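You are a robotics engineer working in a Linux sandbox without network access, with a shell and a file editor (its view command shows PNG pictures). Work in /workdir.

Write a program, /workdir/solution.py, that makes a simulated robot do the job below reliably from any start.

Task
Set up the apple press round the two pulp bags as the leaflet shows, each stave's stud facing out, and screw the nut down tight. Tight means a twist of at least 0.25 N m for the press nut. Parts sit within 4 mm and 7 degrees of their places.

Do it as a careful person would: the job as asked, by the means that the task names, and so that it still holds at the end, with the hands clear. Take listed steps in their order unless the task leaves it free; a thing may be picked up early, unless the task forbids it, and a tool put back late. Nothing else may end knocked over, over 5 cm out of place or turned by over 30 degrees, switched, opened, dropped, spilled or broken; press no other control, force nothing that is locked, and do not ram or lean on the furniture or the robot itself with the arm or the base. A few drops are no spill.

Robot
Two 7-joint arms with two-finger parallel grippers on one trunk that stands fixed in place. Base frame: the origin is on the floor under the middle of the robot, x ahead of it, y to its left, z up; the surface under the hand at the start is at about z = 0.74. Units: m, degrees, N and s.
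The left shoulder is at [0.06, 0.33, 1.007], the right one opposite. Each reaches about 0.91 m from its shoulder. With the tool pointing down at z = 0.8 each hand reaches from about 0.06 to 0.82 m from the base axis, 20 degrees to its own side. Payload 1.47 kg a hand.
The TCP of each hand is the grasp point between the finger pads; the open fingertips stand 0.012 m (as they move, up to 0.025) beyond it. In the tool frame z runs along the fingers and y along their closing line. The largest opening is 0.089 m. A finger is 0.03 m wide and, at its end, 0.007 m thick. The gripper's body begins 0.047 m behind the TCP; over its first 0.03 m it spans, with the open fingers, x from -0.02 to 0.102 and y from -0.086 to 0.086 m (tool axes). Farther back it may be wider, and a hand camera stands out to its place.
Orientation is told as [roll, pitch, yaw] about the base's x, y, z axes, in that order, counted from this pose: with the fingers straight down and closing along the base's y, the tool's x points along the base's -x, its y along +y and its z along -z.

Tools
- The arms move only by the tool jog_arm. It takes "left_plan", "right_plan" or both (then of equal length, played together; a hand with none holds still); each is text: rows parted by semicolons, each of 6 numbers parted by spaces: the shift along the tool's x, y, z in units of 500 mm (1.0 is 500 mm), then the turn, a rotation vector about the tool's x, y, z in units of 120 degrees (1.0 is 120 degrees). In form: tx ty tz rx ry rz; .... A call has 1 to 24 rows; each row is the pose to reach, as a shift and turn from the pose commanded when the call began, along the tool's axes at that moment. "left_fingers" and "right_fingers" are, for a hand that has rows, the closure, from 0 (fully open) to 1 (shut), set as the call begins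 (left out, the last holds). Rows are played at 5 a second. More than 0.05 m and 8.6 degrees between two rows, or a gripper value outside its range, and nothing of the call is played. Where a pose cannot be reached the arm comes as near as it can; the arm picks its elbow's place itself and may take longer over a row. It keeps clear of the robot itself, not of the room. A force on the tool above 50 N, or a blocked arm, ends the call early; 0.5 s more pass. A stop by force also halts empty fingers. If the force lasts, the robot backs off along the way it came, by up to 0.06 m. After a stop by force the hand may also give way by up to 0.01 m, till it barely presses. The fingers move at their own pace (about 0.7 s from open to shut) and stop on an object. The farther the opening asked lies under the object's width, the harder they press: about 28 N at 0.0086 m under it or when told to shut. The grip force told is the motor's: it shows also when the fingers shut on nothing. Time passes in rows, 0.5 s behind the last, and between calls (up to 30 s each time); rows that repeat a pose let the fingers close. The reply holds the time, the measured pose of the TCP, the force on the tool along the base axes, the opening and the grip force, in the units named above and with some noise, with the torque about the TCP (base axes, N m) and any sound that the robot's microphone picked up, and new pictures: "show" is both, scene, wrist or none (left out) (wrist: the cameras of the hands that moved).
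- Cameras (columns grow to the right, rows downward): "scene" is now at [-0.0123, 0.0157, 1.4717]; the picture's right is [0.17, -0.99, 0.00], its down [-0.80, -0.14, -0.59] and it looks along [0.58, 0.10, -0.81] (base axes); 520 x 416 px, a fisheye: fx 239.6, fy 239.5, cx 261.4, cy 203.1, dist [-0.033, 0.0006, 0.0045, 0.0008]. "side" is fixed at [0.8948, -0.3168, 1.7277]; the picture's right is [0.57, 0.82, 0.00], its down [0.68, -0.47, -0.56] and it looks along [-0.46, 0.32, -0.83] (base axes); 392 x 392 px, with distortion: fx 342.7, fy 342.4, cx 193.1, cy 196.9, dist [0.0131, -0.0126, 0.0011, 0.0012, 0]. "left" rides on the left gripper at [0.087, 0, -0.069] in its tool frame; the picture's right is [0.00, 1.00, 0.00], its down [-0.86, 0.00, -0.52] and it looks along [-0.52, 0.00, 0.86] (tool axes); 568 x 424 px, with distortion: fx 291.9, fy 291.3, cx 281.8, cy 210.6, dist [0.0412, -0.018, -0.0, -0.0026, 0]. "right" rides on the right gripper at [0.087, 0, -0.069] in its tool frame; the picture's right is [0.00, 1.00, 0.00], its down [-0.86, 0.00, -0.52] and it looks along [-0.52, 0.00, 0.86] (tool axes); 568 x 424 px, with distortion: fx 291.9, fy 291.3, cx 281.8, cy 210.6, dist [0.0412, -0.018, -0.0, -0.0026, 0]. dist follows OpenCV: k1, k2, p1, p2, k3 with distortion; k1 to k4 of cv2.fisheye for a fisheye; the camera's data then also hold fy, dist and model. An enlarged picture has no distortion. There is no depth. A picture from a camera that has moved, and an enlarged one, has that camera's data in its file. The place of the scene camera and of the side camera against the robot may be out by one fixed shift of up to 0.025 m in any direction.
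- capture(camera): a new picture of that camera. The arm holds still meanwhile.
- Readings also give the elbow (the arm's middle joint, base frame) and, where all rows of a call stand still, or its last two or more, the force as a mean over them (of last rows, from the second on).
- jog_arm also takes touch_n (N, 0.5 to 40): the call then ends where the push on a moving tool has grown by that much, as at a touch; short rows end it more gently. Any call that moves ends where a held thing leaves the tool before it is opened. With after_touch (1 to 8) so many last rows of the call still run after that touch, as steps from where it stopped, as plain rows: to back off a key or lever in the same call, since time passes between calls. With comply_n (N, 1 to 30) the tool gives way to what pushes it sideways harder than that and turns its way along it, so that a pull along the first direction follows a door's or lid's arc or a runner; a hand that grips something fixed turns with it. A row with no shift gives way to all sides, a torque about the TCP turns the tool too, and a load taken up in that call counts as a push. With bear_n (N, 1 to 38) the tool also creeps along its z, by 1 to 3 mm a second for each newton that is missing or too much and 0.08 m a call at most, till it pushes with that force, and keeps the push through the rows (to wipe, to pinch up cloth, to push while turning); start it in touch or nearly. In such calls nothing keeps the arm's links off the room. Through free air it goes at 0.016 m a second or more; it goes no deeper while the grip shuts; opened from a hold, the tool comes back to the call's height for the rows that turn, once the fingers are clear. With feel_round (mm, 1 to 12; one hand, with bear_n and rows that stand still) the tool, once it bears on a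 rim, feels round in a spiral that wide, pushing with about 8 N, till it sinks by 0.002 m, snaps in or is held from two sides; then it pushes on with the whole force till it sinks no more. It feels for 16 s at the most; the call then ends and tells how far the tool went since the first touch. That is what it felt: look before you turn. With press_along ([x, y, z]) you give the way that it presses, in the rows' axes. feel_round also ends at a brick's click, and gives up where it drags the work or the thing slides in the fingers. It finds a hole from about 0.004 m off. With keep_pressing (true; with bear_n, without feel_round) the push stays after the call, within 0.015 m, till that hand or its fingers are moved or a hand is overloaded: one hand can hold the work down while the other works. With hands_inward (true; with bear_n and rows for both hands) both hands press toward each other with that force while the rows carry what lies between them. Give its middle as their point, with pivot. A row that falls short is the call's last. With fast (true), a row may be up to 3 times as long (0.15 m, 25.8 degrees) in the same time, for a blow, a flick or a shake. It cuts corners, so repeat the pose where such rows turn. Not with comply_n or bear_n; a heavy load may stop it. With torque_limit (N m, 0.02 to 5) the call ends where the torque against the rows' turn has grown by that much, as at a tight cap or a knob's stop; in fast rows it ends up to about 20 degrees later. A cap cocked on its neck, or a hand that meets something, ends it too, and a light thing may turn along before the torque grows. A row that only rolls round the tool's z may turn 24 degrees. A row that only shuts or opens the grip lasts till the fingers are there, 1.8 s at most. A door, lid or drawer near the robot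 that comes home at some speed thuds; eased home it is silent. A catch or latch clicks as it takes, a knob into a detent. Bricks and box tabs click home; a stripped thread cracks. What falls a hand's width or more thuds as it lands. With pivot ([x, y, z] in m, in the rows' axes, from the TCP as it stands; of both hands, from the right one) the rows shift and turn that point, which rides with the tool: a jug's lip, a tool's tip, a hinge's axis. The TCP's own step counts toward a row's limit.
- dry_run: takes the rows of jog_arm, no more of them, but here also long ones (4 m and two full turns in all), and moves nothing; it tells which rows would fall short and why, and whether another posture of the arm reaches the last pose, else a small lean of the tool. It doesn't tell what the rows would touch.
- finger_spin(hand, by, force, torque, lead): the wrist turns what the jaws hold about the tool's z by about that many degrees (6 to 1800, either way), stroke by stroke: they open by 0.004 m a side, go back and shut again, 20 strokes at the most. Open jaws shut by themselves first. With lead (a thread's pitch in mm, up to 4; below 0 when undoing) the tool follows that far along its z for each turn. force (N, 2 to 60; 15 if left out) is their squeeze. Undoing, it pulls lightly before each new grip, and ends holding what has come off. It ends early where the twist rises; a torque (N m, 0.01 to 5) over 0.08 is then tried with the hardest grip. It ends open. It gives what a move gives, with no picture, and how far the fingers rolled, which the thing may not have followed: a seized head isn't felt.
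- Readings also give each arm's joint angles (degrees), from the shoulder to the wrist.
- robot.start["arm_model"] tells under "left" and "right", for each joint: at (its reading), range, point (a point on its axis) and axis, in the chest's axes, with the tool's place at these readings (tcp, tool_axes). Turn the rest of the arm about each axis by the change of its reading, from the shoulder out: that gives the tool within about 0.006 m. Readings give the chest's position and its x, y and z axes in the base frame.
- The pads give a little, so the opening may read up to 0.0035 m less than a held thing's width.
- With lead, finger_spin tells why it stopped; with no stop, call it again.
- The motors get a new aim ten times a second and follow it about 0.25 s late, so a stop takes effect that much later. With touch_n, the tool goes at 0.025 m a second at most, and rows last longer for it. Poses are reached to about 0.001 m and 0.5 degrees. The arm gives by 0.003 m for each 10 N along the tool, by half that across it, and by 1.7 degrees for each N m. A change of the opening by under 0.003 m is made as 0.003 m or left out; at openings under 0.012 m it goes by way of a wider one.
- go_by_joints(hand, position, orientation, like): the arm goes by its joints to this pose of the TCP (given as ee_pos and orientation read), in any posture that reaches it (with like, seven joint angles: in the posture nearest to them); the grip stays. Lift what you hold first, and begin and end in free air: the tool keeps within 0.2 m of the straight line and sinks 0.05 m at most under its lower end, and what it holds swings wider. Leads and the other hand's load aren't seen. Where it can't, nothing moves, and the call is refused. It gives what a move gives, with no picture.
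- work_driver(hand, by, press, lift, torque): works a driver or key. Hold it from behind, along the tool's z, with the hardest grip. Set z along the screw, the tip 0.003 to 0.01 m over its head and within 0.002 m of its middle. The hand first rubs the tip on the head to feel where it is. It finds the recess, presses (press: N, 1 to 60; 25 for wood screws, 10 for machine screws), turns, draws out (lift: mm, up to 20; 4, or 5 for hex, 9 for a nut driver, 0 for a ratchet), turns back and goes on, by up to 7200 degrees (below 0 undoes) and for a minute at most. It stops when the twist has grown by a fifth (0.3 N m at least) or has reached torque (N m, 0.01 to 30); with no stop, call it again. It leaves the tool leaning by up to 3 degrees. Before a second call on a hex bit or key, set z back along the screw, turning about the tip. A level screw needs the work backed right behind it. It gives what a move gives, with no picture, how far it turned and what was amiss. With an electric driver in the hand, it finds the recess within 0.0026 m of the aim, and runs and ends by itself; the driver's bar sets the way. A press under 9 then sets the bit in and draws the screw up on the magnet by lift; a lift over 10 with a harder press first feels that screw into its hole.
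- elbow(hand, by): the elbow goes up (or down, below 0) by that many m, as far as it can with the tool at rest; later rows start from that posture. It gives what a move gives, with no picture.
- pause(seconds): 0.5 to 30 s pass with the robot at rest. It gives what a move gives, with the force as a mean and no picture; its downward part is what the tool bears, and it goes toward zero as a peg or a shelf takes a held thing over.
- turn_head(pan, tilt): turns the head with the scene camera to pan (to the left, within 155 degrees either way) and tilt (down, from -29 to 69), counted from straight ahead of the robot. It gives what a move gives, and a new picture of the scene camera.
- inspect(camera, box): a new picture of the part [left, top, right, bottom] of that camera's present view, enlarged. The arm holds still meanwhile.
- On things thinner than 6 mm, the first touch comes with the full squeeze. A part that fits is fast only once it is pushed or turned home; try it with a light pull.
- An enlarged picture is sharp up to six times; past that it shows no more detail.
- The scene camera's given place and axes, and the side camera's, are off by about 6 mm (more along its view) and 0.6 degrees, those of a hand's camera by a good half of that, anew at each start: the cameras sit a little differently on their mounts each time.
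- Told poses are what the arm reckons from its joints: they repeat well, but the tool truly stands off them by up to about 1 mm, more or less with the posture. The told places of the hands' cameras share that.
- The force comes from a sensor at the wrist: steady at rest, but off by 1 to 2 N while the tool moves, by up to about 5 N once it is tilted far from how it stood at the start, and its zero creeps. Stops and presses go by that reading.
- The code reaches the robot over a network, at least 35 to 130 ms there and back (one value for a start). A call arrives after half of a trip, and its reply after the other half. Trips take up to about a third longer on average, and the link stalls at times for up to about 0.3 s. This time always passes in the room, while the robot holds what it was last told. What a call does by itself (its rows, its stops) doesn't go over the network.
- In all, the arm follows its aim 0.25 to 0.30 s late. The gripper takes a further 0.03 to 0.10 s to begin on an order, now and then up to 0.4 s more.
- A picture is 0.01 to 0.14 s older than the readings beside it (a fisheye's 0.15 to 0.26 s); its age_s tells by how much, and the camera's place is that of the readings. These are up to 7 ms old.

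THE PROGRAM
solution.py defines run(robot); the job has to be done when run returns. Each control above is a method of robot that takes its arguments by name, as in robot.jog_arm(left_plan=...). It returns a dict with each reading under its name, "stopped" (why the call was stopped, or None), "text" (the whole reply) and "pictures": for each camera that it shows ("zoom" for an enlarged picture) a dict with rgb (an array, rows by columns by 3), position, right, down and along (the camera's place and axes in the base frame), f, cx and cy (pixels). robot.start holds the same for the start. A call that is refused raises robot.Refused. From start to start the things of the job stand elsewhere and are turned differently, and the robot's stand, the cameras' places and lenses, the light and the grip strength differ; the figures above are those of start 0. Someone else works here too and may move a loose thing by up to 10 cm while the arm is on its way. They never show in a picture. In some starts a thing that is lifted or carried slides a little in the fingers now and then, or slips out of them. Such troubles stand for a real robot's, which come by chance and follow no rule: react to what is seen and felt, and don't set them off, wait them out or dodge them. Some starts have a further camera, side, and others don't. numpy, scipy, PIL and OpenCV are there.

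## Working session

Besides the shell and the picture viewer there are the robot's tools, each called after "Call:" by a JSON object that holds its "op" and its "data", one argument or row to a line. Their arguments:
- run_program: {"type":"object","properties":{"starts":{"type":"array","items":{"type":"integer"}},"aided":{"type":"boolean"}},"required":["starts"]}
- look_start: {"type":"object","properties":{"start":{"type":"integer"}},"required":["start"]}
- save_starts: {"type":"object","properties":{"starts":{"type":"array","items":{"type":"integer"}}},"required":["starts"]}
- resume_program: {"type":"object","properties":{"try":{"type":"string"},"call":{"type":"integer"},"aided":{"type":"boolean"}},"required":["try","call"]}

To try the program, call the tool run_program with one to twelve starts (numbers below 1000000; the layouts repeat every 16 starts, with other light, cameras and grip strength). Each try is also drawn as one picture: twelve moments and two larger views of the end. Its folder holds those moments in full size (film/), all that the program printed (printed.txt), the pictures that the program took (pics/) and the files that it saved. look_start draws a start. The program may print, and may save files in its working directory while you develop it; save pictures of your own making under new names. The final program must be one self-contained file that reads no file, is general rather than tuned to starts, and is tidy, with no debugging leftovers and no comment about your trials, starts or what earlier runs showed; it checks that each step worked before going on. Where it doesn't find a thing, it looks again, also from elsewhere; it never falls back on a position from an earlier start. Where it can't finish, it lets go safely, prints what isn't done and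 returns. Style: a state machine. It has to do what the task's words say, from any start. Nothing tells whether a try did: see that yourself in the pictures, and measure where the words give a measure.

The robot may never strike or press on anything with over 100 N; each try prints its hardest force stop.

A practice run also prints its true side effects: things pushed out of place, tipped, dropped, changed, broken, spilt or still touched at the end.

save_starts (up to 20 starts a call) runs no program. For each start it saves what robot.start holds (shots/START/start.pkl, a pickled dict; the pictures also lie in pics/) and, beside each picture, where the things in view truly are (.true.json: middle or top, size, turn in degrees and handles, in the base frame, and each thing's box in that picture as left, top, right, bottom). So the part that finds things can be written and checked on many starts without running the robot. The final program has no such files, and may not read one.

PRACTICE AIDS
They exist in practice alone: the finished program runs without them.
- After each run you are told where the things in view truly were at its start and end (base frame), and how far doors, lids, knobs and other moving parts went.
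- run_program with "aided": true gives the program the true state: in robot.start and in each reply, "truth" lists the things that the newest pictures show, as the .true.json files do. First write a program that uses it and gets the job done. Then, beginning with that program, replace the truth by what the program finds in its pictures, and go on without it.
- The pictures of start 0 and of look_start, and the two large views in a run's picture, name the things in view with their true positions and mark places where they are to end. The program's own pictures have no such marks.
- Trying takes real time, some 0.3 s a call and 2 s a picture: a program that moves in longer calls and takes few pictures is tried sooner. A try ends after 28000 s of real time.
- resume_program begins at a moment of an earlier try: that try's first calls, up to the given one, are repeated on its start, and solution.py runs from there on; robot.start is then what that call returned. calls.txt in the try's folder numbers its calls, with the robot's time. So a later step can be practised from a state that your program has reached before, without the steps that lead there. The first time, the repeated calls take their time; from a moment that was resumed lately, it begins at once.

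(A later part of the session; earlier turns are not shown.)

```bash
cd /workdir && cat src/h_plans.py && cat dev/dev_run.py
```

```text
# ---------------------------------------------------------------- planning

# Each plan names the arm and the part, and the pose and posture in which the tool is to act.
Pick = collections.namedtuple('Pick', 'arm part tool posture way opening grasp')
Drag = collections.namedtuple('Drag', 'arm part tool posture way opening by')
Placing = collections.namedtuple('Placing', 'arm part tool posture opening seat place')
HandOver = collections.namedtuple('HandOver', 'arm part tool posture grasp taker_posture')

PASSING_SLACK, STAND_OFF = 7 * MM, 0.06
STROKE = [turn(Z, a) for a in range(0, 181, 20)]


def cheapest(options, work_out, enough=4):
    """The best cost and plan from options that each begin with what they cost at the least.

    `work_out` takes the rest of an option and gives what it adds to that cost with the plan, or None.
    """
    best = np.inf, None
    for cost, *option in sorted(options, key=lambda option: option[0]):
        if cost >= best[0] or not enough:
            break
        if found := work_out(*option):
            best, enough = min(best, (cost + found[0], found[1]), key=lambda pair: pair[0]), enough - 1
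    return best


@contextlib.contextmanager
def supposing(part, T):
    """Takes a part to be elsewhere for a while."""
    before, part.pose = part.pose, T
    try:
        yield
    finally:
        part.pose = before


def points_down(tool, within):
    return -tool[2, 2] > np.cos(np.radians(within))


def finger_room(part, grasp, things):
    """The tool's pose and the opening with the most room for a grasp, and the cost of what they lack."""
    def room(short, slack):
        tool = backed(part.pose @ grasp.pose, short)
        if place(tool, fingers(whole_mm(grasp.width)).corners)[:, 2].min() < TABLE + 0.8 * MM:
            return 0
        return min(Mover(grasp.width + 2 * by, things).room(tool, 4 * MM, 0) for by in (slack, 0))

    def work_out(short, slack):
        if (found := room(short, slack)) >= MM:
            return 0.25 * (4 - found / MM), (backed(part.pose @ grasp.pose, short), grasp.width + 2 * slack)
        return None
    slacks = part.kind.slack
    if room(grasp.short, slacks[-1]) < MM:
        return np.inf, None
    return cheapest([((0.08 * short + 0.2 * (slacks[0] - slack)) / MM, short, slack)
                     for short in np.unique(np.linspace(0, grasp.short, 4)) for slack in slacks], work_out)


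def can_pass(tool, width, grasp):
    """Whether a hand can come to a grasp while the other holds the part at `tool`, and that one can then leave."""
    hands = [(raised(tool, 2), width + 2 * PASSING_SLACK), (raised(grasp.pose, 2), grasp.width + 2 * PASSING_SLACK)]
    return all(Mover(opening, [(gripper(whole_mm(other_opening)), U)]).room(backed(T, by), 0.007) >= 0.007
               for by in np.linspace(0, STAND_OFF, 4) for (T, opening), (U, other_opening) in (hands, hands[::-1]))


class Planner:
    """Finds ways to take, pass and put down parts. Each method gives a cost and a plan, or infinity and None."""

    def __init__(self, bench, arms):
        self.bench, self.arms, self.failed = bench, arms, []

    def reaches(self, arm, tools):
        """For each pose of the tool a posture and its cost, which is higher where much the same has failed."""
        postures, costs = arm.chain.postures(tools, arm.joints)
        for T in self.failed:
            differences = abs(np.reshape(tools, (-1, 4, 4)) - T)
            costs += 1.5 * ((differences[:, :3, 3].max(1) < 0.012) & (differences[:, :3, :3].max((1, 2)) < 0.2))
        return zip(postures, costs)

    def approach(self, arm, part, grasp, posture):
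        """Works out a pick by one grasp: the way in for the open hand, and a way out with the part."""
        things = self.bench.bodies(part)
        cost, found = finger_room(part, grasp, things)
        if not found or not arm.links_are_free(posture[None]):
            return None
        tool, opening = found
        way_in = arm.way_out(Mover(opening, things + [part.body]), tool, posture)
        load = [] if part.seat is not None else [(part.shape, inverse(tool) @ part.pose)]
        way_out = way_in and arm.way_out(Mover(grasp.width, things, load), tool, posture)
        if not way_out:
            return None
        cost += 0.2 * (len(way_in[0]) > 2) + 0.8 * (len(way_out[0]) > 2)
        return cost, Pick(arm, part, tool, way_in[1], way_in[0][::-1], opening, grasp)

    def pick(self, parts, seats):
        """Taking one of the parts for one of the seats, or with no seats to lay it aside."""
        @functools.cache
        def seating_cost(arm, grasp):
            only = parts[0] if len(parts) == 1 else None
            return self.seating(arm, parts[0].kind, inverse(grasp.pose), grasp.width, seats, only)[0]

        def onward_cost(arm, part, grasp):
            if grasp in part.kind.setting and seating_cost(arm, grasp) < np.inf:
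                return seating_cost(arm, grasp)
            if part.kind is STAVES:
                for taking in STAVE_TOPS:
                    if can_pass(grasp.pose, grasp.width, taking) and seating_cost(arm.other, taking) < np.inf:
                        return 1.2
                if any(can_pass(grasp.pose, grasp.width, taking) for taking in STAVE_BOTTOMS):
                    return 3
            return 8

        def work_out(arm, part, grasp, posture):
            found = self.approach(arm, part, grasp, posture)
            return found and (found[0] + (onward_cost(arm, part, grasp) if seats else 0), found[1])
        ways = [(part, grasp) for part in parts for grasp in part.kind.grasps if points_down(part.pose @ grasp.pose, 60)]
        tools, options = [part.pose @ grasp.pose for part, grasp in ways], []
        for arm in self.arms if ways else ():
            for (part, grasp), tool, (posture, cost) in zip(ways, tools, self.reaches(arm, tools)):
                cost += grasp.cost + 1 + tool[2, 2] - 8 * (part.middle[2] - TABLE) - 0.3 * arm.other.is_home
                options.append((cost, arm, part, grasp, posture))
        return cheapest(options, work_out, 8)

    def seating(self, arm, kind, hold, width, seats, part):
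        """Putting a part that an arm holds so into one of the seats."""
        things = self.bench.bodies(part)

        def work_out(seat, T, tool, posture):
            slacks = [(min(Mover(width + 2 * by, things).room(tool, 3 * MM) for by in (slack, 0)), slack)
                      for slack in (5 * MM, 4 * MM, 3 * MM)]
            room, slack = max(slacks, key=lambda pair: pair[0] + 0.4 * pair[1])
            path = [tool @ turned for turned in (STROKE if kind is NUTS else STROKE[:1])]
            if room < MM or not arm.links_are_free(posture[None]) or arm.trace(path, posture) is None:
                return None
            over = tool @ hold @ shift(kind.entry) @ inverse(hold)
            way_in = arm.way_out(Mover(width, things, [(kind.shape, hold)]), over, posture)
            if not way_in or not arm.way_out(Mover(width + 2 * slack, things + [(kind.shape, tool @ hold)]), tool, posture):
                return None
            return 0.3 * (3 - room / MM), Placing(arm, part, tool, posture, width + 2 * slack, seat, T)
        strays = [stray.body for stray in self.bench.strays() if stray is not part]
        places = [(seat, T, self.bench.press.pose @ T @ inverse(hold)) for seat in seats for T in kind.seats[seat]
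                  if gap(kind.shape, self.bench.press.pose @ T, strays, MM) > 0]
        places = [(seat, T, tool) for seat, T, tool in places if points_down(tool, 45)]
        found = self.reaches(arm, [tool for _, _, tool in places]) if places else ()
        return cheapest([(cost + 0.25 * seats.index(seat), seat, T, tool, posture)
                         for (seat, T, tool), (posture, cost) in zip(places, found)], work_out, 3)

    def meeting_spots(self, arm):
        """Poses in the air beside the press for a part that has its top turned towards an arm."""
        middle = self.bench.press.pose[:3, 3]
        return [shift(middle + [-0.1, y, 0.21]) @ turn(Z, arm.sign * towards) @ turn(Y, lean) @ roll
                for y in (0.19, -0.19) for towards in (60, 90, 120) for lean in (0, 25, 50, 75) for roll in turns(30)]

    def hand_over(self, giver, seats):
        """Passing a stave so that the other hand has it by its top end or, failing that, by its bottom end."""
        part, taker, held_at = giver.held, giver.other, inverse(giver.hold)
        things = self.bench.bodies(part)
        tops = [(grasp.cost + self.seating(taker, STAVES, inverse(grasp.pose), grasp.width, seats, part)[0], grasp)
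                for grasp in STAVE_TOPS if can_pass(held_at, giver.width, grasp)]
        takings = sorted([pair for pair in tops if pair[0] < np.inf], key=lambda pair: pair[0])[:6]
        end = np.eye(4) if takings else turn(X, 180)
        takings = takings or [(grasp.cost, grasp) for grasp in STAVE_BOTTOMS if can_pass(held_at, giver.width, grasp)][:8]
        if not takings:
            return np.inf, None
        spots = [T @ end for T in self.meeting_spots(taker)] + [part.pose]
        gives = [(cost - 0.6 * giver.is_at(T @ held_at), T, posture)
                 for T, (posture, cost) in zip(spots, self.reaches(giver, [T @ held_at for T in spots]))]
        pairs = list(itertools.product(sorted(gives, key=lambda give: give[0])[:90], takings))
        takes = self.reaches(taker, [T @ grasp.pose for (_, T, _), (_, grasp) in pairs])

        def work_out(T, posture, grasp, taker_posture):
            for arm, tool, joints in ((giver, T @ held_at, posture), (taker, T @ grasp.pose, taker_posture)):
                if not all(Mover(0.05, things, [(STAVE, inverse(tool) @ T)]).is_free(backed(tool, by))
                           for by in (0, STAND_OFF)) or arm.trace([backed(tool, STAND_OFF)], joints) is None:
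                    return None
            if giver.links_are_free(posture[None], taker_posture) and taker.links_are_free(taker_posture[None], posture):
                return 0, HandOver(giver, part, T @ held_at, posture, grasp, taker_posture)
            return None
        return cheapest([(give + taking + take, T, posture, grasp, taker_posture)
                         for ((give, T, posture), (taking, grasp)), (taker_posture, take) in zip(pairs, takes)], work_out)

    def free_spots(self, part):
        """The roomiest spots on the bench among the things, each some way from the others."""
        spots = np.mgrid[-0.3:0.3:0.02, -0.6:0.6:0.02].reshape(2, -1).T + self.bench.press.pose[:2, 3]
        spots = spots[self.bench.spans(spots)]
        rooms = np.min([solids.distance(place(inverse(T), level(spots, TABLE + height)))
                        for solids, T in self.bench.bodies(part) for height in (0.005, 0.04)], 0)
        chosen = []
        for spot in spots[np.argsort(-rooms)]:
            if len(chosen) < 16 and all(np.linalg.norm(spot - other) > 0.05 for other in chosen):
                chosen.append(spot)
        return chosen

    def clearing(self, arm, seats):
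        """Putting what an arm holds on a free spot from where it can go on to one of the seats."""
        part = arm.held
        things = self.bench.bodies(part)

        def work_out(T, tool, posture):
            opening = arm.width + 2 * part.kind.slack[0]
            room = Mover(opening, things, [(part.shape, arm.hold)]).room(tool, 0.03, 0)
            if room < 0.006 or Mover(opening, ()).room(tool, MM) < 0 or not arm.links_are_free(posture[None]):
                return None
            with supposing(part, T):
                onward = min(self.pick([part], seats)[0], 12) if seats else 0
            return 60 * (0.03 - room) + onward, Placing(arm, part, tool, posture, opening, None, T)
        places = [on_table(*spot, yaw) @ Rest(part.shape, 1, 1, stance).pose for spot in self.free_spots(part)
                  for stance in part.kind.stances for yaw in range(0, 360, 30)]
        places = [T for T in places if points_down(T @ inverse(arm.hold), 55)]
        tools = [T @ inverse(arm.hold) for T in places]
        found = self.reaches(arm, tools) if tools else ()
        return cheapest([(cost + 1 + tool[2, 2], T, tool, posture)
                         for T, tool, (posture, cost) in zip(places, tools, found)], work_out, 8)

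    def drag(self, parts, seats):
        """Drawing one of the parts, with shut fingers on its top, to where it can be taken."""
        def work_out(arm, part, tool, posture):
            things = self.bench.bodies(part)
            way_in = Mover(0, things).room(tool, 4 * MM, 0) >= 4 * MM and arm.way_out(Mover(0, things), tool, posture)
            if not way_in or not arm.links_are_free(posture[None]):
                return None
            mover = Mover(0, things, [(part.shape, inverse(tool) @ part.pose)])

            def leads_on(by):
                if mover.is_clear([*finely([tool, shift(by) @ tool]), tool], 3 * MM, 0, 0):
                    with supposing(part, shift(by) @ part.pose):
                        cost = self.pick([part], seats)[0]
                    return cost < np.inf and (cost, Drag(arm, part, tool, way_in[1], way_in[0][::-1], 0, by))
                return None
            ways = [way * length for way in level(circle(1, 16, heading(tool)), 0) for length in (0.02, 0.035, 0.05)]
            best = cheapest([(10 * np.linalg.norm(by) - 40 * mover.room(shift(by) @ tool, 0.025, 0), by)
                             for by in ways if self.bench.spans((part.middle + by)[:2]) or by[:2] @ (
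                                 self.bench.press.pose[:2, 3] - part.middle[:2]) > 0], leads_on, 2)
            return best[1] and best
        tops = [(part, grasp, next(T for T in (raised(part.pose @ grasp.pose, h) for h in np.arange(0, 0.2, 0.002))
                                   if Mover(0, [part.body]).room(T, MM, 0) >= MM))
                for part in parts for grasp in part.kind.grasps
                if points_down(part.pose @ grasp.pose, 12) and np.ptp(place(part.pose, part.shape.corners)[:, 2]) < 0.045]
        return cheapest([(cost + grasp.cost, arm, part, tool, posture) for arm in (self.arms if tops else ())
                         for (part, grasp, tool), (posture, cost) in zip(tops, self.reaches(arm, [T for *_, T in tops]))],
                        work_out, 2)


# ---- development harness (not part of the final program)
import base64, io, pickle, time, traceback, zlib
np.set_printoptions(precision=2, suppress=True, linewidth=220)
RESUME = None
STOP_AFTER = None
LOG = []


class Tap:
    def __init__(self, robot, n=0):
        self.robot, self.n, self.t, self.replies = robot, n, robot.start['t'], {}
        self.start, self.Refused = robot.start, robot.Refused

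    def __getattr__(self, name):
        def call(**kw):
            try:
                r = getattr(self.robot, name)(**kw)
            except self.Refused as e:
                note('   REFUSED', name, e); self.replies.setdefault(('refused', self.n), []).append((name, str(e))); raise
            self.n += 1; self.t = r.get('t', self.t)
            self.replies[self.n] = (name, kw, {k: v for k, v in r.items() if k != 'pictures'}, list(r.get('pictures') or {}))
            if r.get('stopped'): note('   stop', self.n, r['stopped'][:150])
            if 'sound' in r.get('text', '') or 'heard' in r.get('text', ''): note('   SOUND', self.n, [l for l in r['text'].splitlines() if 'sound' in l or 'heard' in l])
            return r
        return call


def note(*a):
    line = ' '.join(str(round(float(x), 3)) if isinstance(x, (float, np.floating)) else str(x) for x in a)
    LOG.append(line)
    with open('log.txt', 'a') as f: f.write(line + '\n')


def mm(T):
    x = untwist(T); return np.r_[x[:3] * 1000, np.degrees(x[3:])].round(1)


def _statics():
    out = {}
    for k in KINDS:
        out[id(k)] = ('kind', k.name); out[id(k.shape)] = ('shape', k.name)
        for i, g in enumerate(k.grasps): out[id(g)] = ('grasp', k.name, i)
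    return out


def freeze(job):
    st = _statics()
    class P(pickle.Pickler):
        def persistent_id(self, o):
            if o is job.arms[0].robot: return ('robot',)
            if isinstance(o, type) and globals().get(o.__name__) is o: return ('class', o.__name__)
            return st.get(id(o))
    f = io.BytesIO(); P(f).dump(job); return zlib.compress(f.getvalue())


def thaw(data, robot):
    kinds = {k.name: k for k in KINDS}
    class U(pickle.Unpickler):
        def persistent_load(self, p):
            if p[0] == 'robot': return robot
            if p[0] == 'class': return globals()[p[1]]
            k = kinds[p[1]]
            return k if p[0] == 'kind' else k.shape if p[0] == 'shape' else k.grasps[min(p[2], len(k.grasps) - 1)]
    return U(io.BytesIO(zlib.decompress(data))).load()


def tell_plan(p):
    if p is None: return ''
    s = f'{type(p).__name__} {p.arm.side[0]} {p.part.kind.name} at {(p.part.middle*1000).round().astype(int)} tip {(place(inverse(p.part.pose), p.tool[:3,3])*1000).round().astype(int) if type(p).__name__ in ("Pick","Drag") else (p.tool[:3,3]*1000).round().astype(int)} z {p.tool[:3,2]}'
    for k in ('opening', 'seat', 'by'):
        if hasattr(p, k): s += f' {k} {np.round(getattr(p, k), 3) if getattr(p, k) is not None else None}'
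    if hasattr(p, 'way'): s += f' way {len(p.way)}'
    return s


SNAPS, FITS = [], []


def _wrap_state(name):
    inner = getattr(Job, name)
    def state(self):
        tap = self.arms[0].robot
        SNAPS.append((tap.n, name, freeze(self)))
        note(f'[{tap.n} t={tap.t:.0f} cpu={time.process_time():.0f}]', name.upper(), tell_plan(self.plan) if name in ('look', 'hand_over', 'seat') else '')
        if STOP_AFTER and STOP_AFTER(self, name): return State.DONE
        try:
            return inner(self)
        except Setback as e:
            note('   SETBACK', e); raise
    setattr(Job, name, state)


for _s in State:
    if _s is not State.DONE: _wrap_state(_s.name.lower())


def _wrap(owner, name, tell):
    inner = owner[name] if isinstance(owner, dict) else getattr(owner, name)
    def f(*a, **k):
        first = len(FITS); before = tell(*a) if tell else None
        try:
            r = inner(*a, **k)
        except Setback:
            r = 'setback'; raise
        finally:
            best = max(FITS[first:], key=lambda f: f.merit, default=None)
            if before: before(locals().get('r'), best)
            del FITS[first:]
        return r
    owner.__setitem__(name, f) if isinstance(owner, dict) else setattr(owner, name, f)


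_fit_init = Fit.__init__
def _fit(self, *a, **k):
    _fit_init(self, *a, **k); FITS.append(self)
Fit.__init__ = _fit


def _moved(label, part):
    T = part.pose
    return lambda r, f: note('  ', label, part.kind.name, r if r is not None else '', *(('q', f.quality, 'c', f.cover, 'n', f.count, mm(inverse(T) @ f.pose)) if f else ()))


def _parts(b):
    def tell(r, f):
        note('   found', ' '.join(f'{k.name[:5]}:{len(b.of(k))}' for k in KINDS), 'MISSING ' + ','.join(k.name for k in KINDS if b.missing(k)) if any(map(b.missing, KINDS)) else '')
    return tell


_wrap(Bench, 'refit', lambda b, p, v: _moved('refit', p) if len(v) == 1 else (lambda r, f, m=_moved('refit', p): r or m(r, f)))
_wrap(Bench, 'refit_press', lambda b, *a: _moved('press', b.press))
_wrap(Bench, 'is_seated', lambda b, p, *a: _moved('seated', p))
_wrap(Bench, 'survey', lambda b, *a: _parts(b))
_wrap(Arm, 'measure_load', lambda a, v: _moved('load', a.held))
_wrap(Arm, 'grip', lambda a, p, w: lambda r, f: note('   grip', a.opening * 1000, a.force, a.other.force))
_wrap(Arm, 'feel', lambda a, g, *k: lambda r, f: note('   feel', r, mm(inverse(g) @ a.tool), a.force, a.moment))
_wrap(Arm, 'ease_in', lambda a, w, o: lambda r, f: note('   ease', mm(inverse(w[-1]) @ a.tool), a.force))
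_wrap(globals(), 'calibrate', lambda p, v: lambda r, f: note('   calibrate', r[1], r[0][:3, 3] * 1000, heading(r[0]), *[mm(inverse(c.told) @ c.mount) for c in dict.fromkeys(w.camera for w in v)]))
_wrap(globals(), 'find_stud', lambda s, v, b: (lambda r, f, T=s.pose: note('   stud', s.stud_seen, 'flip', round(apart(T, s.pose)[1]), np.array([stud_mark(s.pose @ t, v, b) for t in STAVE_TWINS]))) if len(v) == 1 else None)


def run(robot):
    if RESUME:
        n, name, data = pickle.loads(base64.b85decode(RESUME))
        tap = Tap(robot, n); job = thaw(data, tap); state = State[name.upper()]
    else:
        tap = Tap(robot); job = Job(tap); state = State.FIND_PRESS
    try:
        job.run(state)
    except Exception:
        note(traceback.format_exc()); print(traceback.format_exc()[-1200:])
    finally:
        note('END', tap.n, tap.t, time.process_time())
        SNAPS.append((tap.n, 'finish', freeze(job)))
        pickle.dump(dict(snaps=SNAPS, replies=tap.replies), open('trace.pkl', 'wb'))
    return job
```

```bash
cd /workdir && cat src/c_views.py && cat dev/snap.py dev/pics.py dev/calls.py dev/lg.sh && ls runs
```

```text
# ---------------------------------------------------------------- pictures and edge fitting

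class Camera:
    """A hand camera: where it sits on the tool, and how it shows colours."""

    def __init__(self, picture, tool):
        axes = np.column_stack([picture['right'], picture['down'], picture['along']])
        self.mount = self.told = inverse(tool) @ pose(Rotation.from_matrix(axes).as_matrix(), picture['position'])
        self.f, self.centre = picture['f'], np.array([picture['cx'], picture['cy']])
        self.size = np.array(picture['rgb'].shape[1::-1])
        self.table_tone = None

    def learn_colours(self, views):
        self.table_tone = table_tone(views)
        colours.cache_clear()

    def aimed(self, eye, target, yaw, above=6):
        """Tool pose that shows the target a little above the picture's middle, turned by yaw."""
        along = unit(np.subtract(target, eye))
        return frame(eye, np.cross(along, turn(Z, yaw)[:3, 1]), along) @ turn(X, -above) @ inverse(self.mount)

    def window(self, tool, target, radius):
        """The part of the picture that holds a ball round the target."""
        x = place(inverse(tool @ self.mount), target)
        half = np.clip(radius / x[2] * self.f / self.size[1], 1 / 12, 1 / 2) * self.size
        middle = np.clip(x[:2] / x[2] * self.f + self.centre, half, self.size - half)
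        return np.concatenate([middle - half, middle + half]).round().astype(int).tolist()


class View:
    """One picture without distortion, with the state of the hand that took it."""

    def __init__(self, picture, camera, tool, opening):
        self.camera, self.tool, self.opening = camera, tool, opening
        self.f, self.centre = picture['f'], np.array([picture['cx'], picture['cy']])
        self.rgb = picture['rgb']
        self.size = np.array(self.rgb.shape[1::-1])
        self.lens = np.array([[self.f, 0, self.centre[0]], [0, self.f, self.centre[1]], [0, 0, 1]])
        if 'dist' in picture:
            given = self.lens.copy()
            given[1, 1] = picture['fy']
            maps = cv2.initUndistortRectifyMap(given, np.asarray(picture['dist']), None, self.lens,
                                               self.size.tolist(), cv2.CV_32FC1)
            self.rgb = cv2.remap(self.rgb, *maps, cv2.INTER_CUBIC, borderMode=cv2.BORDER_REPLICATE)

    def smooth(self):
        return cv2.GaussianBlur(self.rgb.astype(np.float32), (0, 0), 0.6)

    @property
    def pose(self):
        return self.tool @ self.camera.mount

    def project(self, points):
        """Pixels and depths of points in the base frame."""
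        q = place(inverse(self.pose), points)
        return q[..., :2] / np.maximum(q[..., 2:], 1e-3) * self.f + self.centre, q[..., 2]

    def frames(self, points, border):
        pixels, depth = self.project(points)
        return (depth > 0.02) & (pixels > border).all(-1) & (pixels < self.size - 1 - border).all(-1)

    def shows(self, points, border=3, blockers=()):
        """Which points are in the picture, and not behind the own fingers or a blocker."""
        seen, eye = self.frames(points, border), self.pose[:3, 3]
        for solids, T in [(fingers(whole_mm(self.opening)), self.tool), *blockers]:
            rays, to_middle = unit(points - eye), place(T, solids.middle) - eye
            near = seen & (np.linalg.norm(np.cross(rays, to_middle), axis=-1) < solids.radius)
            if near.any():
                seen[near] = ~solids.hides(place(inverse(T), eye), place(inverse(T), points[near]))
        return seen


def sample(image, pixels):
    pixels = pixels.astype(np.float32)
    return cv2.remap(image, pixels[..., 0], pixels[..., 1], cv2.INTER_LINEAR,
                     borderMode=cv2.BORDER_REPLICATE)


def find_edges(view, pixels, along, reach):
    """For each pixel, the offset across `along` to the best edge within reach, and its contrast."""
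    step = max(0.5, reach / 10)
    offsets = step * np.arange(-np.ceil(reach / step) - 2, np.ceil(reach / step) + 3)
    across = along[:, ::-1] * [-1, 1]
    line = pixels[:, None] + offsets[:, None] * across[:, None]
    colour = sum(sample(view.smooth, line + s * along[:, None]) for s in (-1.5, 0, 1.5)) / 3
    change = colour[:, 2:] - colour[:, :-2]
    grey = change.mean(2, keepdims=True)
    slope = np.sqrt(grey[..., 0] ** 2 + 3 * ((change - grey) ** 2).sum(2))
    slope /= colour.mean((1, 2))[:, None] + 25
    before, peak, after = slope[:, :-2], slope[:, 1:-1], slope[:, 2:]
    offsets = offsets[2:-2]
    merit = np.sqrt(peak) * (peak >= before) * (peak > after) * np.exp(-0.8 * (offsets / reach) ** 2)
    i, k = np.arange(len(pixels)), merit.argmax(1)
    bend = np.minimum(before[i, k] - 2 * peak[i, k] + after[i, k], -1e-9)
    offset = offsets[k] + step * np.clip((before[i, k] - after[i, k]) / (2 * bend), -0.5, 0.5)
    return offset, peak[i, k] * (merit[i, k] > 0)


def visible_edges(shape, T, view, blockers):
    """Which of the shape's edge points a view should show."""
    eye = place(inverse(T), view.pose[:3, 3])
    sight = unit(eye - shape.points)
    one, other = (sight * shape.normals).sum(1), (sight * shape.others).sum(1)
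    seen = (np.maximum(one, other) > 0.12) & (shape.sharp | (np.minimum(one, other) < 0))
    seen &= abs((sight * shape.tangents).sum(1)) < 0.93
    if seen.any():
        seen[seen] = ~shape.hides(eye, shape.points[seen])
        seen[seen] = view.shows(place(T, shape.points[seen]), 5, blockers)
    return seen


class Match:
    """How the edges in one view lie against a shape's edges, as weighted linear equations.

    `rows @ x = gaps` asks for the twist x of the shape, in its own frame, that closes the gaps.
    """

    def __init__(self, shape, T, view, reach, seen):
        points, tangents = shape.points[seen], shape.tangents[seen]
        pixels, depth = view.project(place(T, points))
        along = unit(view.project(place(T, points + 0.1 * MM * tangents))[0] - pixels)
        pixel = np.median(depth) / view.f
        reach = max(reach, 1.5 * pixel)
        offset, contrast = find_edges(view, pixels, along, reach / pixel)
        across = along[:, ::-1] * [-1, 1]
        slant = (across * (pixels - view.centre)).sum(1) / view.f
        normal = np.column_stack([across, -slant]) @ (inverse(T) @ view.pose)[:3, :3].T
        self.rows = np.hstack([normal, np.cross(points, normal)])
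        self.gaps = offset * depth / view.f
        clear = np.clip((contrast - 0.02) / 0.06, 0, 1)
        self.scale = max(0.5 * pixel, 0.3 * reach)
        self.trust = clear / (1.5 * pixel + 0.4 * MM) ** 2
        self.agreement = clear * np.exp(-0.5 * (self.gaps / (0.6 * pixel + 0.3 * MM)) ** 2)


def solve_matches(matches, maps, spread, towards):
    """Robust least squares for unknowns x with a prior; `maps` give each match's twist from x."""
    rows = np.vstack([m.rows @ A for m, A in zip(matches, maps)])
    gaps, trust = (np.concatenate([getattr(m, k) for m in matches]) for k in ('gaps', 'trust'))
    scale = np.concatenate([np.full(len(m.gaps), m.scale) for m in matches])
    prior, x = spread ** -2.0, np.zeros(len(spread))
    for widen in (2.0, 1.4, 1.0, 1.0):
        weight = trust / (1 + ((rows @ x - gaps) / (widen * scale)) ** 2) ** 2
        information = rows.T @ (rows * weight[:, None]) + np.diag(prior)
        x = np.linalg.solve(information, rows.T @ (weight * gaps) + prior * towards)
    return x


def spread(x, y, z, about_x, about_y, about_z):
    """How far a pose may be out along and about its own axes (millimetres, degrees)."""
    return np.concatenate([np.array([x, y, z]) * MM, np.radians([about_x, about_y, about_z])]) + 1e-6


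class Fit:
    """A shape's pose fitted to the edges in some views.

    `quality` is the share of the edges due to be seen that were found, and `count` their number. `cover`
    is for the share of the shape that has the right colour. Each view may be shifted a little, as the
    arm that carries it stands off.
    """

    def __init__(self, shape, guess, views, allowed, reaches=(4, 2.5, 1.5, 1), blockers=(), play=0.5):
        self.pose, self.quality, self.count, self.cover = guess, 0.0, 0, 0.0
        slips = np.zeros((len(views), 3))
        for k, reach in enumerate([*reaches, reaches[-1]]):
            if k in (0, len(reaches) - 1):
                seen = [visible_edges(shape, self.pose, view, blockers) for view in views]
            used = [i for i in range(len(views)) if seen[i].sum() > 3]
            if not used:
                return
            matches = [Match(shape, self.pose @ shift(slips[i]), views[i], reach * MM, seen[i]) for i in used]
            maps = np.tile(np.eye(6, 6 + slips.size), (len(used), 1, 1))
            for A, i in zip(maps, used):
                A[:3, 6 + 3 * i:9 + 3 * i] = np.eye(3)
            spreads = np.concatenate([allowed, np.full(slips.size, play * MM)])
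            towards = np.concatenate([untwist(inverse(self.pose) @ guess), -slips.ravel()])
            x = solve_matches(matches, maps, spreads, towards)
            self.pose = self.pose @ twist(x[:6])
            slips += x[6:].reshape(-1, 3)
        agreement = np.concatenate([m.agreement for m in matches])
        self.quality, self.count = agreement.sum() / (len(agreement) + 8), len(agreement)

    @property
    def merit(self):
        return self.quality + self.cover

    def convinces(self, quality):
        return self.quality > quality and self.cover > 0.4


def adjoint(T):
    """Matrix that takes a twist in the frame T to the frame that T is given in."""
    A = np.kron(np.eye(2), T[:3, :3])
    A[:3, 3:] = np.cross(T[:3, 3], T[:3, :3].T).T
    return A


def calibrate(press, views):
    """Fits the cameras' mounts and the press's pose together, by the press and the open fingers."""
    cameras = list(dict.fromkeys(view.camera for view in views))
    first_slip = 6 + 6 * len(cameras)
    spreads = np.concatenate([spread(10, 10, 0.3, 0.02, 0.02, 5),
                              np.tile(spread(4, 4, 4, 0.4, 0.4, 0.4), len(cameras)),
                              np.tile(spread(0.5, 0.5, 0.5, 0.05, 0.05, 0.05), len(views))])
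    state, guess = np.zeros(len(spreads)), press
    for camera in cameras:
        camera.mount = camera.told
    for step, reach in enumerate((8, 7, 6, 5, 4, 3, 2.5, 2, 1.5, 1, 1)):
        matches, maps = [], []
        for i, view in enumerate(views):
            mount, slip = 6 + 6 * cameras.index(view.camera), first_slip + 6 * i
            shown = press @ twist(state[slip:slip + 6])
            for shape, T, moves in ((PRESS, shown, (0, slip)), (FINGERTIPS, view.tool, ())):
                seen = visible_edges(shape, T, view, ()) if moves else view.frames(place(T, shape.points), 5)
                if seen.sum() > 3 and (step > 2 or not moves):
                    matches.append(Match(shape, T, view, reach * MM, seen))
                    maps.append(np.zeros((6, len(state))))
                    maps[-1][:, mount:mount + 6] = -adjoint(inverse(T) @ view.pose)
                    for column in moves:
                        maps[-1][:, column:column + 6] = np.eye(6)
        state += solve_matches(matches, maps, spreads, -state)
        press = guess @ twist(state[:6])
        for k, camera in enumerate(cameras):
            camera.mount = camera.told @ twist(state[6 + 6 * k:12 + 6 * k])
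    return press, np.concatenate([m.agreement for m in matches]).mean()
"""helpers to look into a snapshot: job=snap('tmp/mock/16',66,'seat')"""
import sys,os; sys.path.insert(0,'/workdir/dev')
exec(compile(open('/workdir/dev/lib.py').read(),'/workdir/dev/lib.py','exec'))
exec(compile(open('/workdir/dev/dev_run.py').read(),'/workdir/dev/dev_run.py','exec'))
def note(*a): print(*[round(float(x),3) if isinstance(x,(float,np.floating)) else x for x in a])
def folder(d): return d if os.path.isdir(d) else glob.glob(f'/workdir/runs/{d}*')[0]
def trace(d): return pickle.load(open(folder(d)+'/trace.pkl','rb'))
def snap(d,n,name=None):
    sn=[x for x in trace(d)['snaps'] if x[0]==n and name in (None,x[1])][0]
    return thaw(sn[2],None)
from tools import pic_files
@functools.cache
def _tr(d): return trace(d)
def readings(d,n):
    R=_tr(d)['replies']
    while 'left_opening' not in R[n][2]: n-=1
    return R[n][2]
def view(d,n,job):
    kw=_tr(d)['replies'][n][1]; r=readings(d,n); arm=job.arms[kw['camera']=='right']
    return View(load(pic_files(folder(d))[n]),arm.camera,tool_of(r,arm.side),r[arm.side+'_opening'])
def over(v,items,k=2,r=1.,blockers=()):
    im=cv2.resize(v.rgb,None,fx=k,fy=k,interpolation=cv2.INTER_CUBIC)
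    for i,(sh,T) in enumerate(items): draw(im,v,sh,T,[(0,255,255),(0,255,0),(255,0,255)][i%3],k,blockers,r)
    return im
"""pics.py RUN n n-n... [cols=3] [k=scale]: montage of a run's pictures (by call number) into tmp/a.png"""
import sys,glob; sys.path.insert(0,'/workdir/dev')
from tools import *
d=glob.glob(f'/workdir/runs/{sys.argv[1]}*')[0]; cols=3; ims=[]; k=1; fs=pic_files(d)
for a in sys.argv[2:]:
    if a.startswith('cols='): cols=int(a[5:]); continue
    if a.startswith('k='): k=float(a[2:]); continue
    lo,hi=(list(map(int,a.split('-')))*2)[:2]
    for n,f in fs.items():
        if lo<=n<=hi:
            im=load(f)['rgb']; im=cv2.resize(im,None,fx=k,fy=k,interpolation=cv2.INTER_AREA) if k!=1 else im
            cv2.putText(im,str(n),(5,20),0,.6,(0,255,255),2); ims.append(im)
save('a',grid(ims,min(cols,len(ims))))
"""calls.py RUN a b: readings of calls"""
import sys,glob,pickle,numpy as np
np.set_printoptions(precision=2,suppress=True,linewidth=200)
R=pickle.load(open(glob.glob(f'/workdir/runs/{sys.argv[1]}*')[0]+'/trace.pkl','rb'))['replies']; t=0
for n in range(int(sys.argv[2]),int(sys.argv[3])+1):
    if n not in R: continue
    name,kw,r,p=R[n]; side=kw.get('hand') or kw.get('camera') or ('left' if 'left_plan' in kw else 'right')
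    if name in('inspect','capture'): print(n,name,side); continue
    rows=len(kw.get(side+'_plan','').split(';'))
    print(n,name[:5],side[0],'t',r['t'],'rows',rows,{k:(round(v,2) if isinstance(v,float) else v) for k,v in kw.items() if k[-4:]!='plan' and k not in('hand','position','orientation','like')} or '',(np.array(r[side+'_ee_pos'])*1000).round(1),np.array(r[side+'_orientation']),'F',np.array(r[side+'_contact_force']),'M',np.array(r[side+'_moment']),'w',r[side+'_opening'],(r['stopped'] or '')[:int(sys.argv[4]) if len(sys.argv)>4 else 60])
    if 'text' in sys.argv: print(r['text'])
#!/bin/bash
# lg.sh RUN [from to]: compact log
d=$(ls -d /workdir/runs/$1* 2>/dev/null | head -1); [ -d "$1" ] && d=$1
awk -v a=${2:-0} -v b=${3:-99999} '/^\[[0-9]+ /{n=substr($1,2)+0} n>=a&&n<=b' $d/log.txt | grep -v "force on the tool changed by as much\|stop [0-9]* touch\|\] CARRY\|\] CHOOSE\|\] PICK\|\] VERIFY\|\] RECOVER" | sed 's/np.float64//g; s/  */ /g; s/\[ /[/g; s/ c 0.0 n/ n/; s/ cpu=/,/; s/ opening / o/' | cut -c1-${W:-170}
002_start0
003_start0
004_start0
005_start0
006_start16
006_start17
006_start18
006_start19
007_start20
007_start21
007_start22
007_start23
007_start24
007_start25
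007_start26
007_start27
007_start28
007_start29
007_start30
007_start31
008_start0
009_start0
010_start0
011_start0
012_start0
012_start3
013_start3
014_start0
014_start5
```

```bash
cd /workdir && cat tmp/d6.py; OMP_NUM_THREADS=1 python3 tmp/d6.py 2>&1 | tail -40
```

```text
exec(open('/workdir/dev/snap.py').read())
for d,a in (('014_start5',430),('014_start0',455)):
    R=trace(d)['replies']
    for n in sorted(k for k in R if isinstance(k,int) and k>a):
        t=R[n][2].get('truth')
        if t:
            print(d[-1],n,R[n][0],[(x['name'][:6],np.round(np.array(x.get('centre',x.get('middle',0)))*1000,1).tolist(),x.get('yaw',x.get('turn'))) for x in (t if isinstance(t,list) else t['things']) if x['name'][:3] in('bri','hal','was','nut','win')])
print(t if t else [R[n][2].get('truth') for n in (462,463,464,465)])
0 495 jog_arm [('half p', [485.0, 18.0, 877.0], -90.0), ('half p', [485.0, 82.0, 877.0], 90.0), ('bridge', [485.0, 50.0, 910.0], -90.0)]
0 496 jog_arm [('half p', [485.0, 18.0, 877.0], -90.0), ('half p', [485.0, 82.0, 877.0], 90.0), ('bridge', [485.0, 50.0, 910.0], -90.0)]
0 497 jog_arm [('half p', [485.0, 18.0, 877.0], -90.0), ('half p', [485.0, 82.0, 877.0], 90.0), ('bridge', [485.0, 50.0, 910.0], -90.0)]
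0 498 jog_arm [('half p', [485.0, 18.0, 877.0], -90.0), ('half p', [485.0, 82.0, 877.0], 90.0), ('bridge', [485.0, 50.0, 910.0], -90.0)]
0 499 jog_arm [('half p', [485.0, 18.0, 877.0], -90.0), ('half p', [485.0, 82.0, 877.0], 90.0), ('bridge', [485.0, 50.0, 910.0], -90.0)]
0 500 jog_arm [('half p', [485.0, 18.0, 877.0], -90.0), ('half p', [485.0, 82.0, 877.0], 90.0), ('bridge', [485.0, 50.0, 910.0], -90.0)]
0 501 jog_arm [('half p', [485.0, 18.0, 877.0], -90.0), ('half p', [485.0, 82.0, 877.0], 90.0), ('bridge', [485.0, 50.0, 910.0], -90.0)]
0 502 jog_arm [('half p', [485.0, 18.0, 877.0], -90.0), ('half p', [485.0, 82.0, 877.0], 90.0), ('bridge', [485.0, 50.0, 910.0], -90.0)]
0 503 jog_arm [('half p', [485.0, 18.0, 877.0], -90.0), ('half p', [485.0, 82.0, 877.0], 90.0), ('bridge', [485.0, 50.0, 910.0], -90.0)]
0 504 jog_arm [('half p', [485.0, 18.0, 877.0], -90.0), ('half p', [485.0, 82.0, 877.0], 90.0), ('bridge', [485.0, 50.0, 910.0], -90.0)]
0 505 jog_arm [('half p', [485.0, 18.0, 877.0], -90.0), ('half p', [485.0, 82.0, 877.0], 90.0), ('bridge', [485.0, 50.0, 910.0], -90.0)]
0 506 jog_arm [('half p', [485.0, 18.0, 877.0], -90.0), ('half p', [485.0, 82.0, 877.0], 90.0), ('bridge', [485.0, 50.0, 910.0], -90.0)]
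0 507 jog_arm [('half p', [485.0, 18.0, 877.0], -90.0), ('half p', [485.0, 82.0, 877.0], 90.0), ('bridge', [485.0, 50.0, 910.0], -90.0)]
0 508 jog_arm [('half p', [485.0, 18.0, 877.0], -90.0), ('half p', [485.0, 82.0, 877.0], 90.0), ('bridge', [485.0, 50.0, 910.0], -90.0)]
0 509 jog_arm [('half p', [485.0, 18.0, 877.0], -90.0), ('half p', [485.0, 82.0, 877.0], 90.0), ('bridge', [485.0, 50.0, 910.0], -90.0)]
0 510 jog_arm [('half p', [485.0, 18.0, 877.0], -90.0), ('half p', [485.0, 82.0, 877.0], 90.0), ('bridge', [485.0, 50.0, 910.0], -90.0)]
0 511 jog_arm [('half p', [485.0, 18.0, 877.0], -90.0), ('half p', [485.0, 82.0, 877.0], 90.0), ('bridge', [485.0, 50.0, 910.0], -90.0)]
0 512 jog_arm [('half p', [485.0, 18.0, 877.0], -90.0), ('half p', [485.0, 82.0, 877.0], 90.0), ('bridge', [485.0, 50.0, 910.0], -90.0)]
0 513 jog_arm [('half p', [485.0, 18.0, 877.0], -90.0), ('half p', [485.0, 82.0, 877.0], 90.0), ('bridge', [485.0, 50.0, 910.0], -90.0)]
0 514 jog_arm [('half p', [485.0, 18.0, 877.0], -90.0), ('half p', [485.0, 82.0, 877.0], 90.0), ('bridge', [485.0, 50.0, 910.0], -90.0)]
0 515 jog_arm [('half p', [490.0, 20.0, 877.0], -92.0), ('half p', [493.0, 83.0, 877.0], 88.0), ('bridge', [491.0, 51.0, 910.0], -92.0)]
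0 516 jog_arm [('half p', [490.0, 20.0, 877.0], -92.0), ('half p', [493.0, 83.0, 877.0], 88.0), ('bridge', [491.0, 51.0, 910.0], -92.0)]
0 517 jog_arm [('half p', [490.0, 20.0, 877.0], -92.0), ('half p', [493.0, 83.0, 877.0], 88.0), ('bridge', [491.0, 51.0, 910.0], -92.0)]
0 518 jog_arm [('half p', [490.0, 20.0, 877.0], -92.0), ('half p', [493.0, 83.0, 877.0], 88.0), ('bridge', [491.0, 51.0, 910.0], -92.0)]
0 519 jog_arm [('half p', [490.0, 19.0, 877.0], -92.0), ('half p', [493.0, 83.0, 877.0], 88.0), ('bridge', [491.0, 51.0, 910.0], -92.0)]
0 520 jog_arm [('half p', [490.0, 19.0, 877.0], -92.0), ('half p', [493.0, 83.0, 877.0], 88.0), ('bridge', [491.0, 51.0, 910.0], -92.0)]
0 521 jog_arm [('half p', [490.0, 19.0, 877.0], -92.0), ('half p', [493.0, 83.0, 877.0], 88.0), ('bridge', [491.0, 51.0, 910.0], -92.0)]
0 522 jog_arm [('half p', [490.0, 19.0, 877.0], -92.0), ('half p', [493.0, 83.0, 877.0], 88.0), ('bridge', [491.0, 51.0, 910.0], -92.0)]
0 523 jog_arm [('half p', [490.0, 19.0, 877.0], -92.0), ('half p', [493.0, 83.0, 877.0], 88.0), ('bridge', [491.0, 51.0, 910.0], -92.0)]
0 524 pause [('half p', [490.0, 19.0, 877.0], -92.0), ('half p', [493.0, 83.0, 877.0], 88.0), ('bridge', [491.0, 51.0, 910.0], -92.0)]
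0 525 jog_arm [('half p', [490.0, 19.0, 877.0], -92.0), ('half p', [493.0, 83.0, 877.0], 88.0), ('bridge', [491.0, 51.0, 910.0], -92.0)]
0 526 jog_arm [('half p', [490.0, 19.0, 877.0], -92.0), ('half p', [493.0, 83.0, 877.0], 88.0), ('bridge', [491.0, 51.0, 910.0], -92.0)]
0 527 go_by_joints [('half p', [490.0, 19.0, 877.0], -92.0), ('half p', [493.0, 83.0, 877.0], 88.0), ('bridge', [491.0, 51.0, 910.0], -92.0)]
0 528 capture [('half p', [490.0, 19.0, 877.0], -92.0), ('half p', [493.0, 83.0, 877.0], 88.0), ('bridge', [491.0, 51.0, 910.0], -92.0)]
0 529 go_by_joints [('half p', [490.0, 19.0, 877.0], -92.0), ('half p', [493.0, 83.0, 877.0], 88.0), ('bridge', [491.0, 51.0, 910.0], -92.0)]
0 530 capture [('half p', [490.0, 19.0, 877.0], -92.0), ('half p', [493.0, 83.0, 877.0], 88.0), ('bridge', [491.0, 51.0, 910.0], -92.0)]
0 531 go_by_joints [('half p', [490.0, 19.0, 877.0], -92.0), ('half p', [493.0, 83.0, 877.0], 88.0), ('bridge', [491.0, 51.0, 910.0], -92.0)]
0 532 capture [('half p', [490.0, 19.0, 877.0], -92.0), ('half p', [493.0, 83.0, 877.0], 88.0), ('bridge', [491.0, 51.0, 910.0], -92.0)]
0 533 go_by_joints [('half p', [490.0, 19.0, 877.0], -92.0), ('half p', [493.0, 83.0, 877.0], 88.0), ('bridge', [491.0, 51.0, 910.0], -92.0)]
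[{'name': 'pulp bag', 'centre': [0.493, 0.081, 0.816], 'size': [0.039, 0.099, 0.08], 'yaw': 89.0, 'tilt': 0, 'foot_top_z': [0.776, 0.856]}, {'name': 'half plate', 'centre': [0.49, 0.019, 0.877], 'size': [0.045, 0.106, 0.042], 'yaw': -92.0, 'tilt': 0, 'foot_top_z': [0.856, 0.898]}, {'name': 'pulp bag', 'centre': [0.491, 0.021, 0.816], 'size': [0.039, 0.099, 0.08], 'yaw': -93.0, 'tilt': 0, 'foot_top_z': [0.776, 0.856]}, {'name': 'half plate', 'centre': [0.493, 0.083, 0.877], 'size': [0.045, 0.106, 0.042], 'yaw': 88.0, 'tilt': 0, 'foot_top_z': [0.856, 0.898]}, {'name': 'stave', 'centre': [0.494, 0.116, 0.832], 'size': [0.03, 0.016, 0.112], 'yaw': 178.0, 'tilt': 0, 'foot_top_z': [0.776, 0.888]}, {'name': 'stave', 'centre': [0.554, 0.07, 0.832], 'size': [0.03, 0.016, 0.112], 'yaw': 106.0, 'tilt': 0, 'foot_top_z': [0.776, 0.888]}, {'name': 'stave', 'centre': [0.451, 0.001, 0.832], 'size': [0.03, 0.016, 0.112], 'yaw': -38.0, 'tilt': 0, 'foot_top_z': [0.776, 0.888]}, {'name': 'stave', 'centre': [0.489, -0.013, 0.832], 'size': [0.03, 0.016, 0.112], 'yaw': -2.0, 'tilt': 0, 'foot_top_z': [0.776, 0.888]}, {'name': 'stave', 'centre': [0.43, 0.074, 0.832], 'size': [0.03, 0.016, 0.112], 'yaw': -110.0, 'tilt': 1, 'foot_top_z': [0.776, 0.888]}, {'name': 'stave', 'centre': [0.531, 0.102, 0.832], 'size': [0.03, 0.016, 0.112], 'yaw': 142.0, 'tilt': 0, 'foot_top_z': [0.776, 0.888]}, {'name': 'stave', 'centre': [0.552, 0.03, 0.832], 'size': [0.03, 0.016, 0.112], 'yaw': 70.0, 'tilt': 0, 'foot_top_z': [0.776, 0.888]}, {'name': 'stave', 'centre': [0.528, -0.002, 0.832], 'size': [0.03, 0.016, 0.112], 'yaw': 34.0, 'tilt': 1, 'foot_top_z': [0.776, 0.888]}, {'name': 'stave', 'centre': [0.429, 0.033, 0.832], 'size': [0.03, 0.016, 0.112], 'yaw': -74.0, 'tilt': 0, 'foot_top_z': [0.776, 0.888]}, {'name':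 'stave', 'centre': [0.454, 0.106, 0.832], 'size': [0.03, 0.016, 0.112], 'yaw': -146.0, 'tilt': 1, 'foot_top_z': [0.776, 0.888]}, {'name': 'press hoop', 'centre': [0.491, 0.051, 0.87], 'size': [0.2, 0.148, 0.016], 'yaw': 88.0, 'tilt': 0, 'foot_top_z': [0.862, 0.878]}, {'name': 'bridge block', 'centre': [0.491, 0.051, 0.91], 'size': [0.1, 0.04, 0.024], 'yaw': -92.0, 'tilt': 0, 'foot_top_z': [0.898, 0.922]}]
```

```bash
cd /workdir && W=200 dev/lg.sh 014_start0 455 600 | head -90
```

```text
 seated bridge True q 0.899 n 115 [-0.2 -0.1 0.4 -0.1 0.1 -0.1]
[462 t=855,97] LOOK Pick l washer at [264 -10 744] tip [0 0 26] z [-0. 0. -1.] o0.045 way 2
 refit washer True q 0.759 c 0.884 n 58 [0.3 -0.7 -0.2 0. -0. -0. ]
 ease [0.1 0.3 0.3 -0. -0.3 -0.1] [-0.1 0.3 0.6]
 grip 35.1 [-0.1 0.5 0.4] [-0.1 0.8 0.2]
[470 t=868,97] SEAT Placing l washer at [264 -11 864] tip [485 49 949] z [-0. 0. -1.] o0.046 seat 0
 load washer q 0.691 n 58 [-0.4 1.1 -0.6 0.5 0.8 0. ]
 press press base q 0.562 n 14 [0.2 0. 0. 0. 0. -0. ]
 feel True [0.4 -0.7 -3.7 0. -0.1 0.1] [0. 0.4 0.2] [-0.03 0. 0. ]
 seated washer True q 0.814 n 42 [0.5 -1.2 -0.3 -0.1 0.3 0. ]
[479 t=883,97] LOOK Pick l nut at [257 -92 752] tip [0 0 29] z [0. 0. -1.] o0.039 way 2
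 refit nut True q 0.74 c 0.997 n 81 [-0.1 0.2 -0.2 0. 0. 0.5]
 ease [0.2 -0.2 -0. 0. -0.2 0.1] [0. 0.1 0.3]
 grip 30.0 [-0.4 0.5 0.5] [-0.5 1. 0. ]
[487 t=896,98] SEAT Placing l nut at [258 -91 873] tip [485 50 971] z [-0. 0. -1.] o0.04 seat 0
 load nut q 0.792 n 109 [-0.1 -0. -0.6 -0.6 -0.1 0.2]
 press press base q 0.777 n 107 [0.3 0.4 -0. -0. 0. 0. ]
 feel True [-0.5 -0.2 -3.6 -0.1 -0.1 -0.2] [-0.1 0.2 0.5] [0.04 0.04 0.01]
[493 t=905,98] TIGHTEN 
 stroke 0 [-0.6 0.1 1.1 0.2 0.3 -179.6] 200.084 [-3. 0.5 1.2] [-0.01 0.05 0.03] 0.03
 grip 30.0 [0. 0.1 0.4] [-0.5 0.9 -0.1]
 regrip [0. 0.1 0.4] [-0.03 0. 0.01]
 stroke 1 [-0.1 -0.3 1.3 0.6 -0.2 -180. ] 198.776 [-3.4 1.4 4.1] [-0.03 0.07 0.04] 0.03
 grip 30.0 [-0.2 0.2 0.3] [-0.4 0.6 -0.2]
 regrip [-0.2 0.2 0.3] [-0.01 -0.01 0.01]
 stroke 2 [-1.1 -0. 1.3 0.3 0.3 -179.9] 197.471 [-2.9 0.5 3.1] [0.01 0. 0.03] 0.03
 grip 30.0 [0. 0.4 0.5] [-0.5 1. -0.2]
 regrip [0. 0.4 0.5] [0.03 0.02 0. ]
 stroke 3 [-2.7 0.1 1. -0.6 -0.2 180. ] 196.435 [-7.1 2.3 4.6] [0.13 0.2 0.04] 0.03
 grip 30.0 [0.1 -0.7 0.4] [-0.2 0.8 0.5]
 regrip [0.1 -0.7 0.4] [-0.02 0.01 0.01]
 stroke 4 [-5.6 0.3 1.6 -1.4 -0.3 180. ] 194.768 [-13.5 2.6 4.9] [0.07 0.31 0.04] 0.03
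 grip 30.0 [0.3 -1.3 0.3] [-0.4 1. 0.1]
 regrip [0.3 -1.3 0.3] [0. 0. 0.01]
 stroke 5 [-4.2 -1.3 2.3 -1.1 -0.5 179.8] 192.378 [-10.9 4.4 3.5] [0.05 0.21 0.04] 0.03
 grip 30.0 [-0.2 4.6 0.5] [-0.9 0.8 -0.1]
 regrip [-0.2 4.6 0.5] [0.11 0.01 0.03]
 stroke 6 [3.5 0.1 1. 0.6 0.2 179.6] 191.394 [2.9 5.4 4.4] [0. -0.12 0.03] 0.03
 grip 72.9 [0. 0.4 0.2] [-0.5 0.9 0.2]
 SETBACK the left hand missed the nut
[525 t=982,98] SURVEY 
 found press:1 leafl:1 rack:2 bag:2 tray:1 bridg:1 hoop:1 washe:1 nut:1 half :2 stave:10 
[532 t=990,99] FINISH 
END 533 993.1 99.361
```

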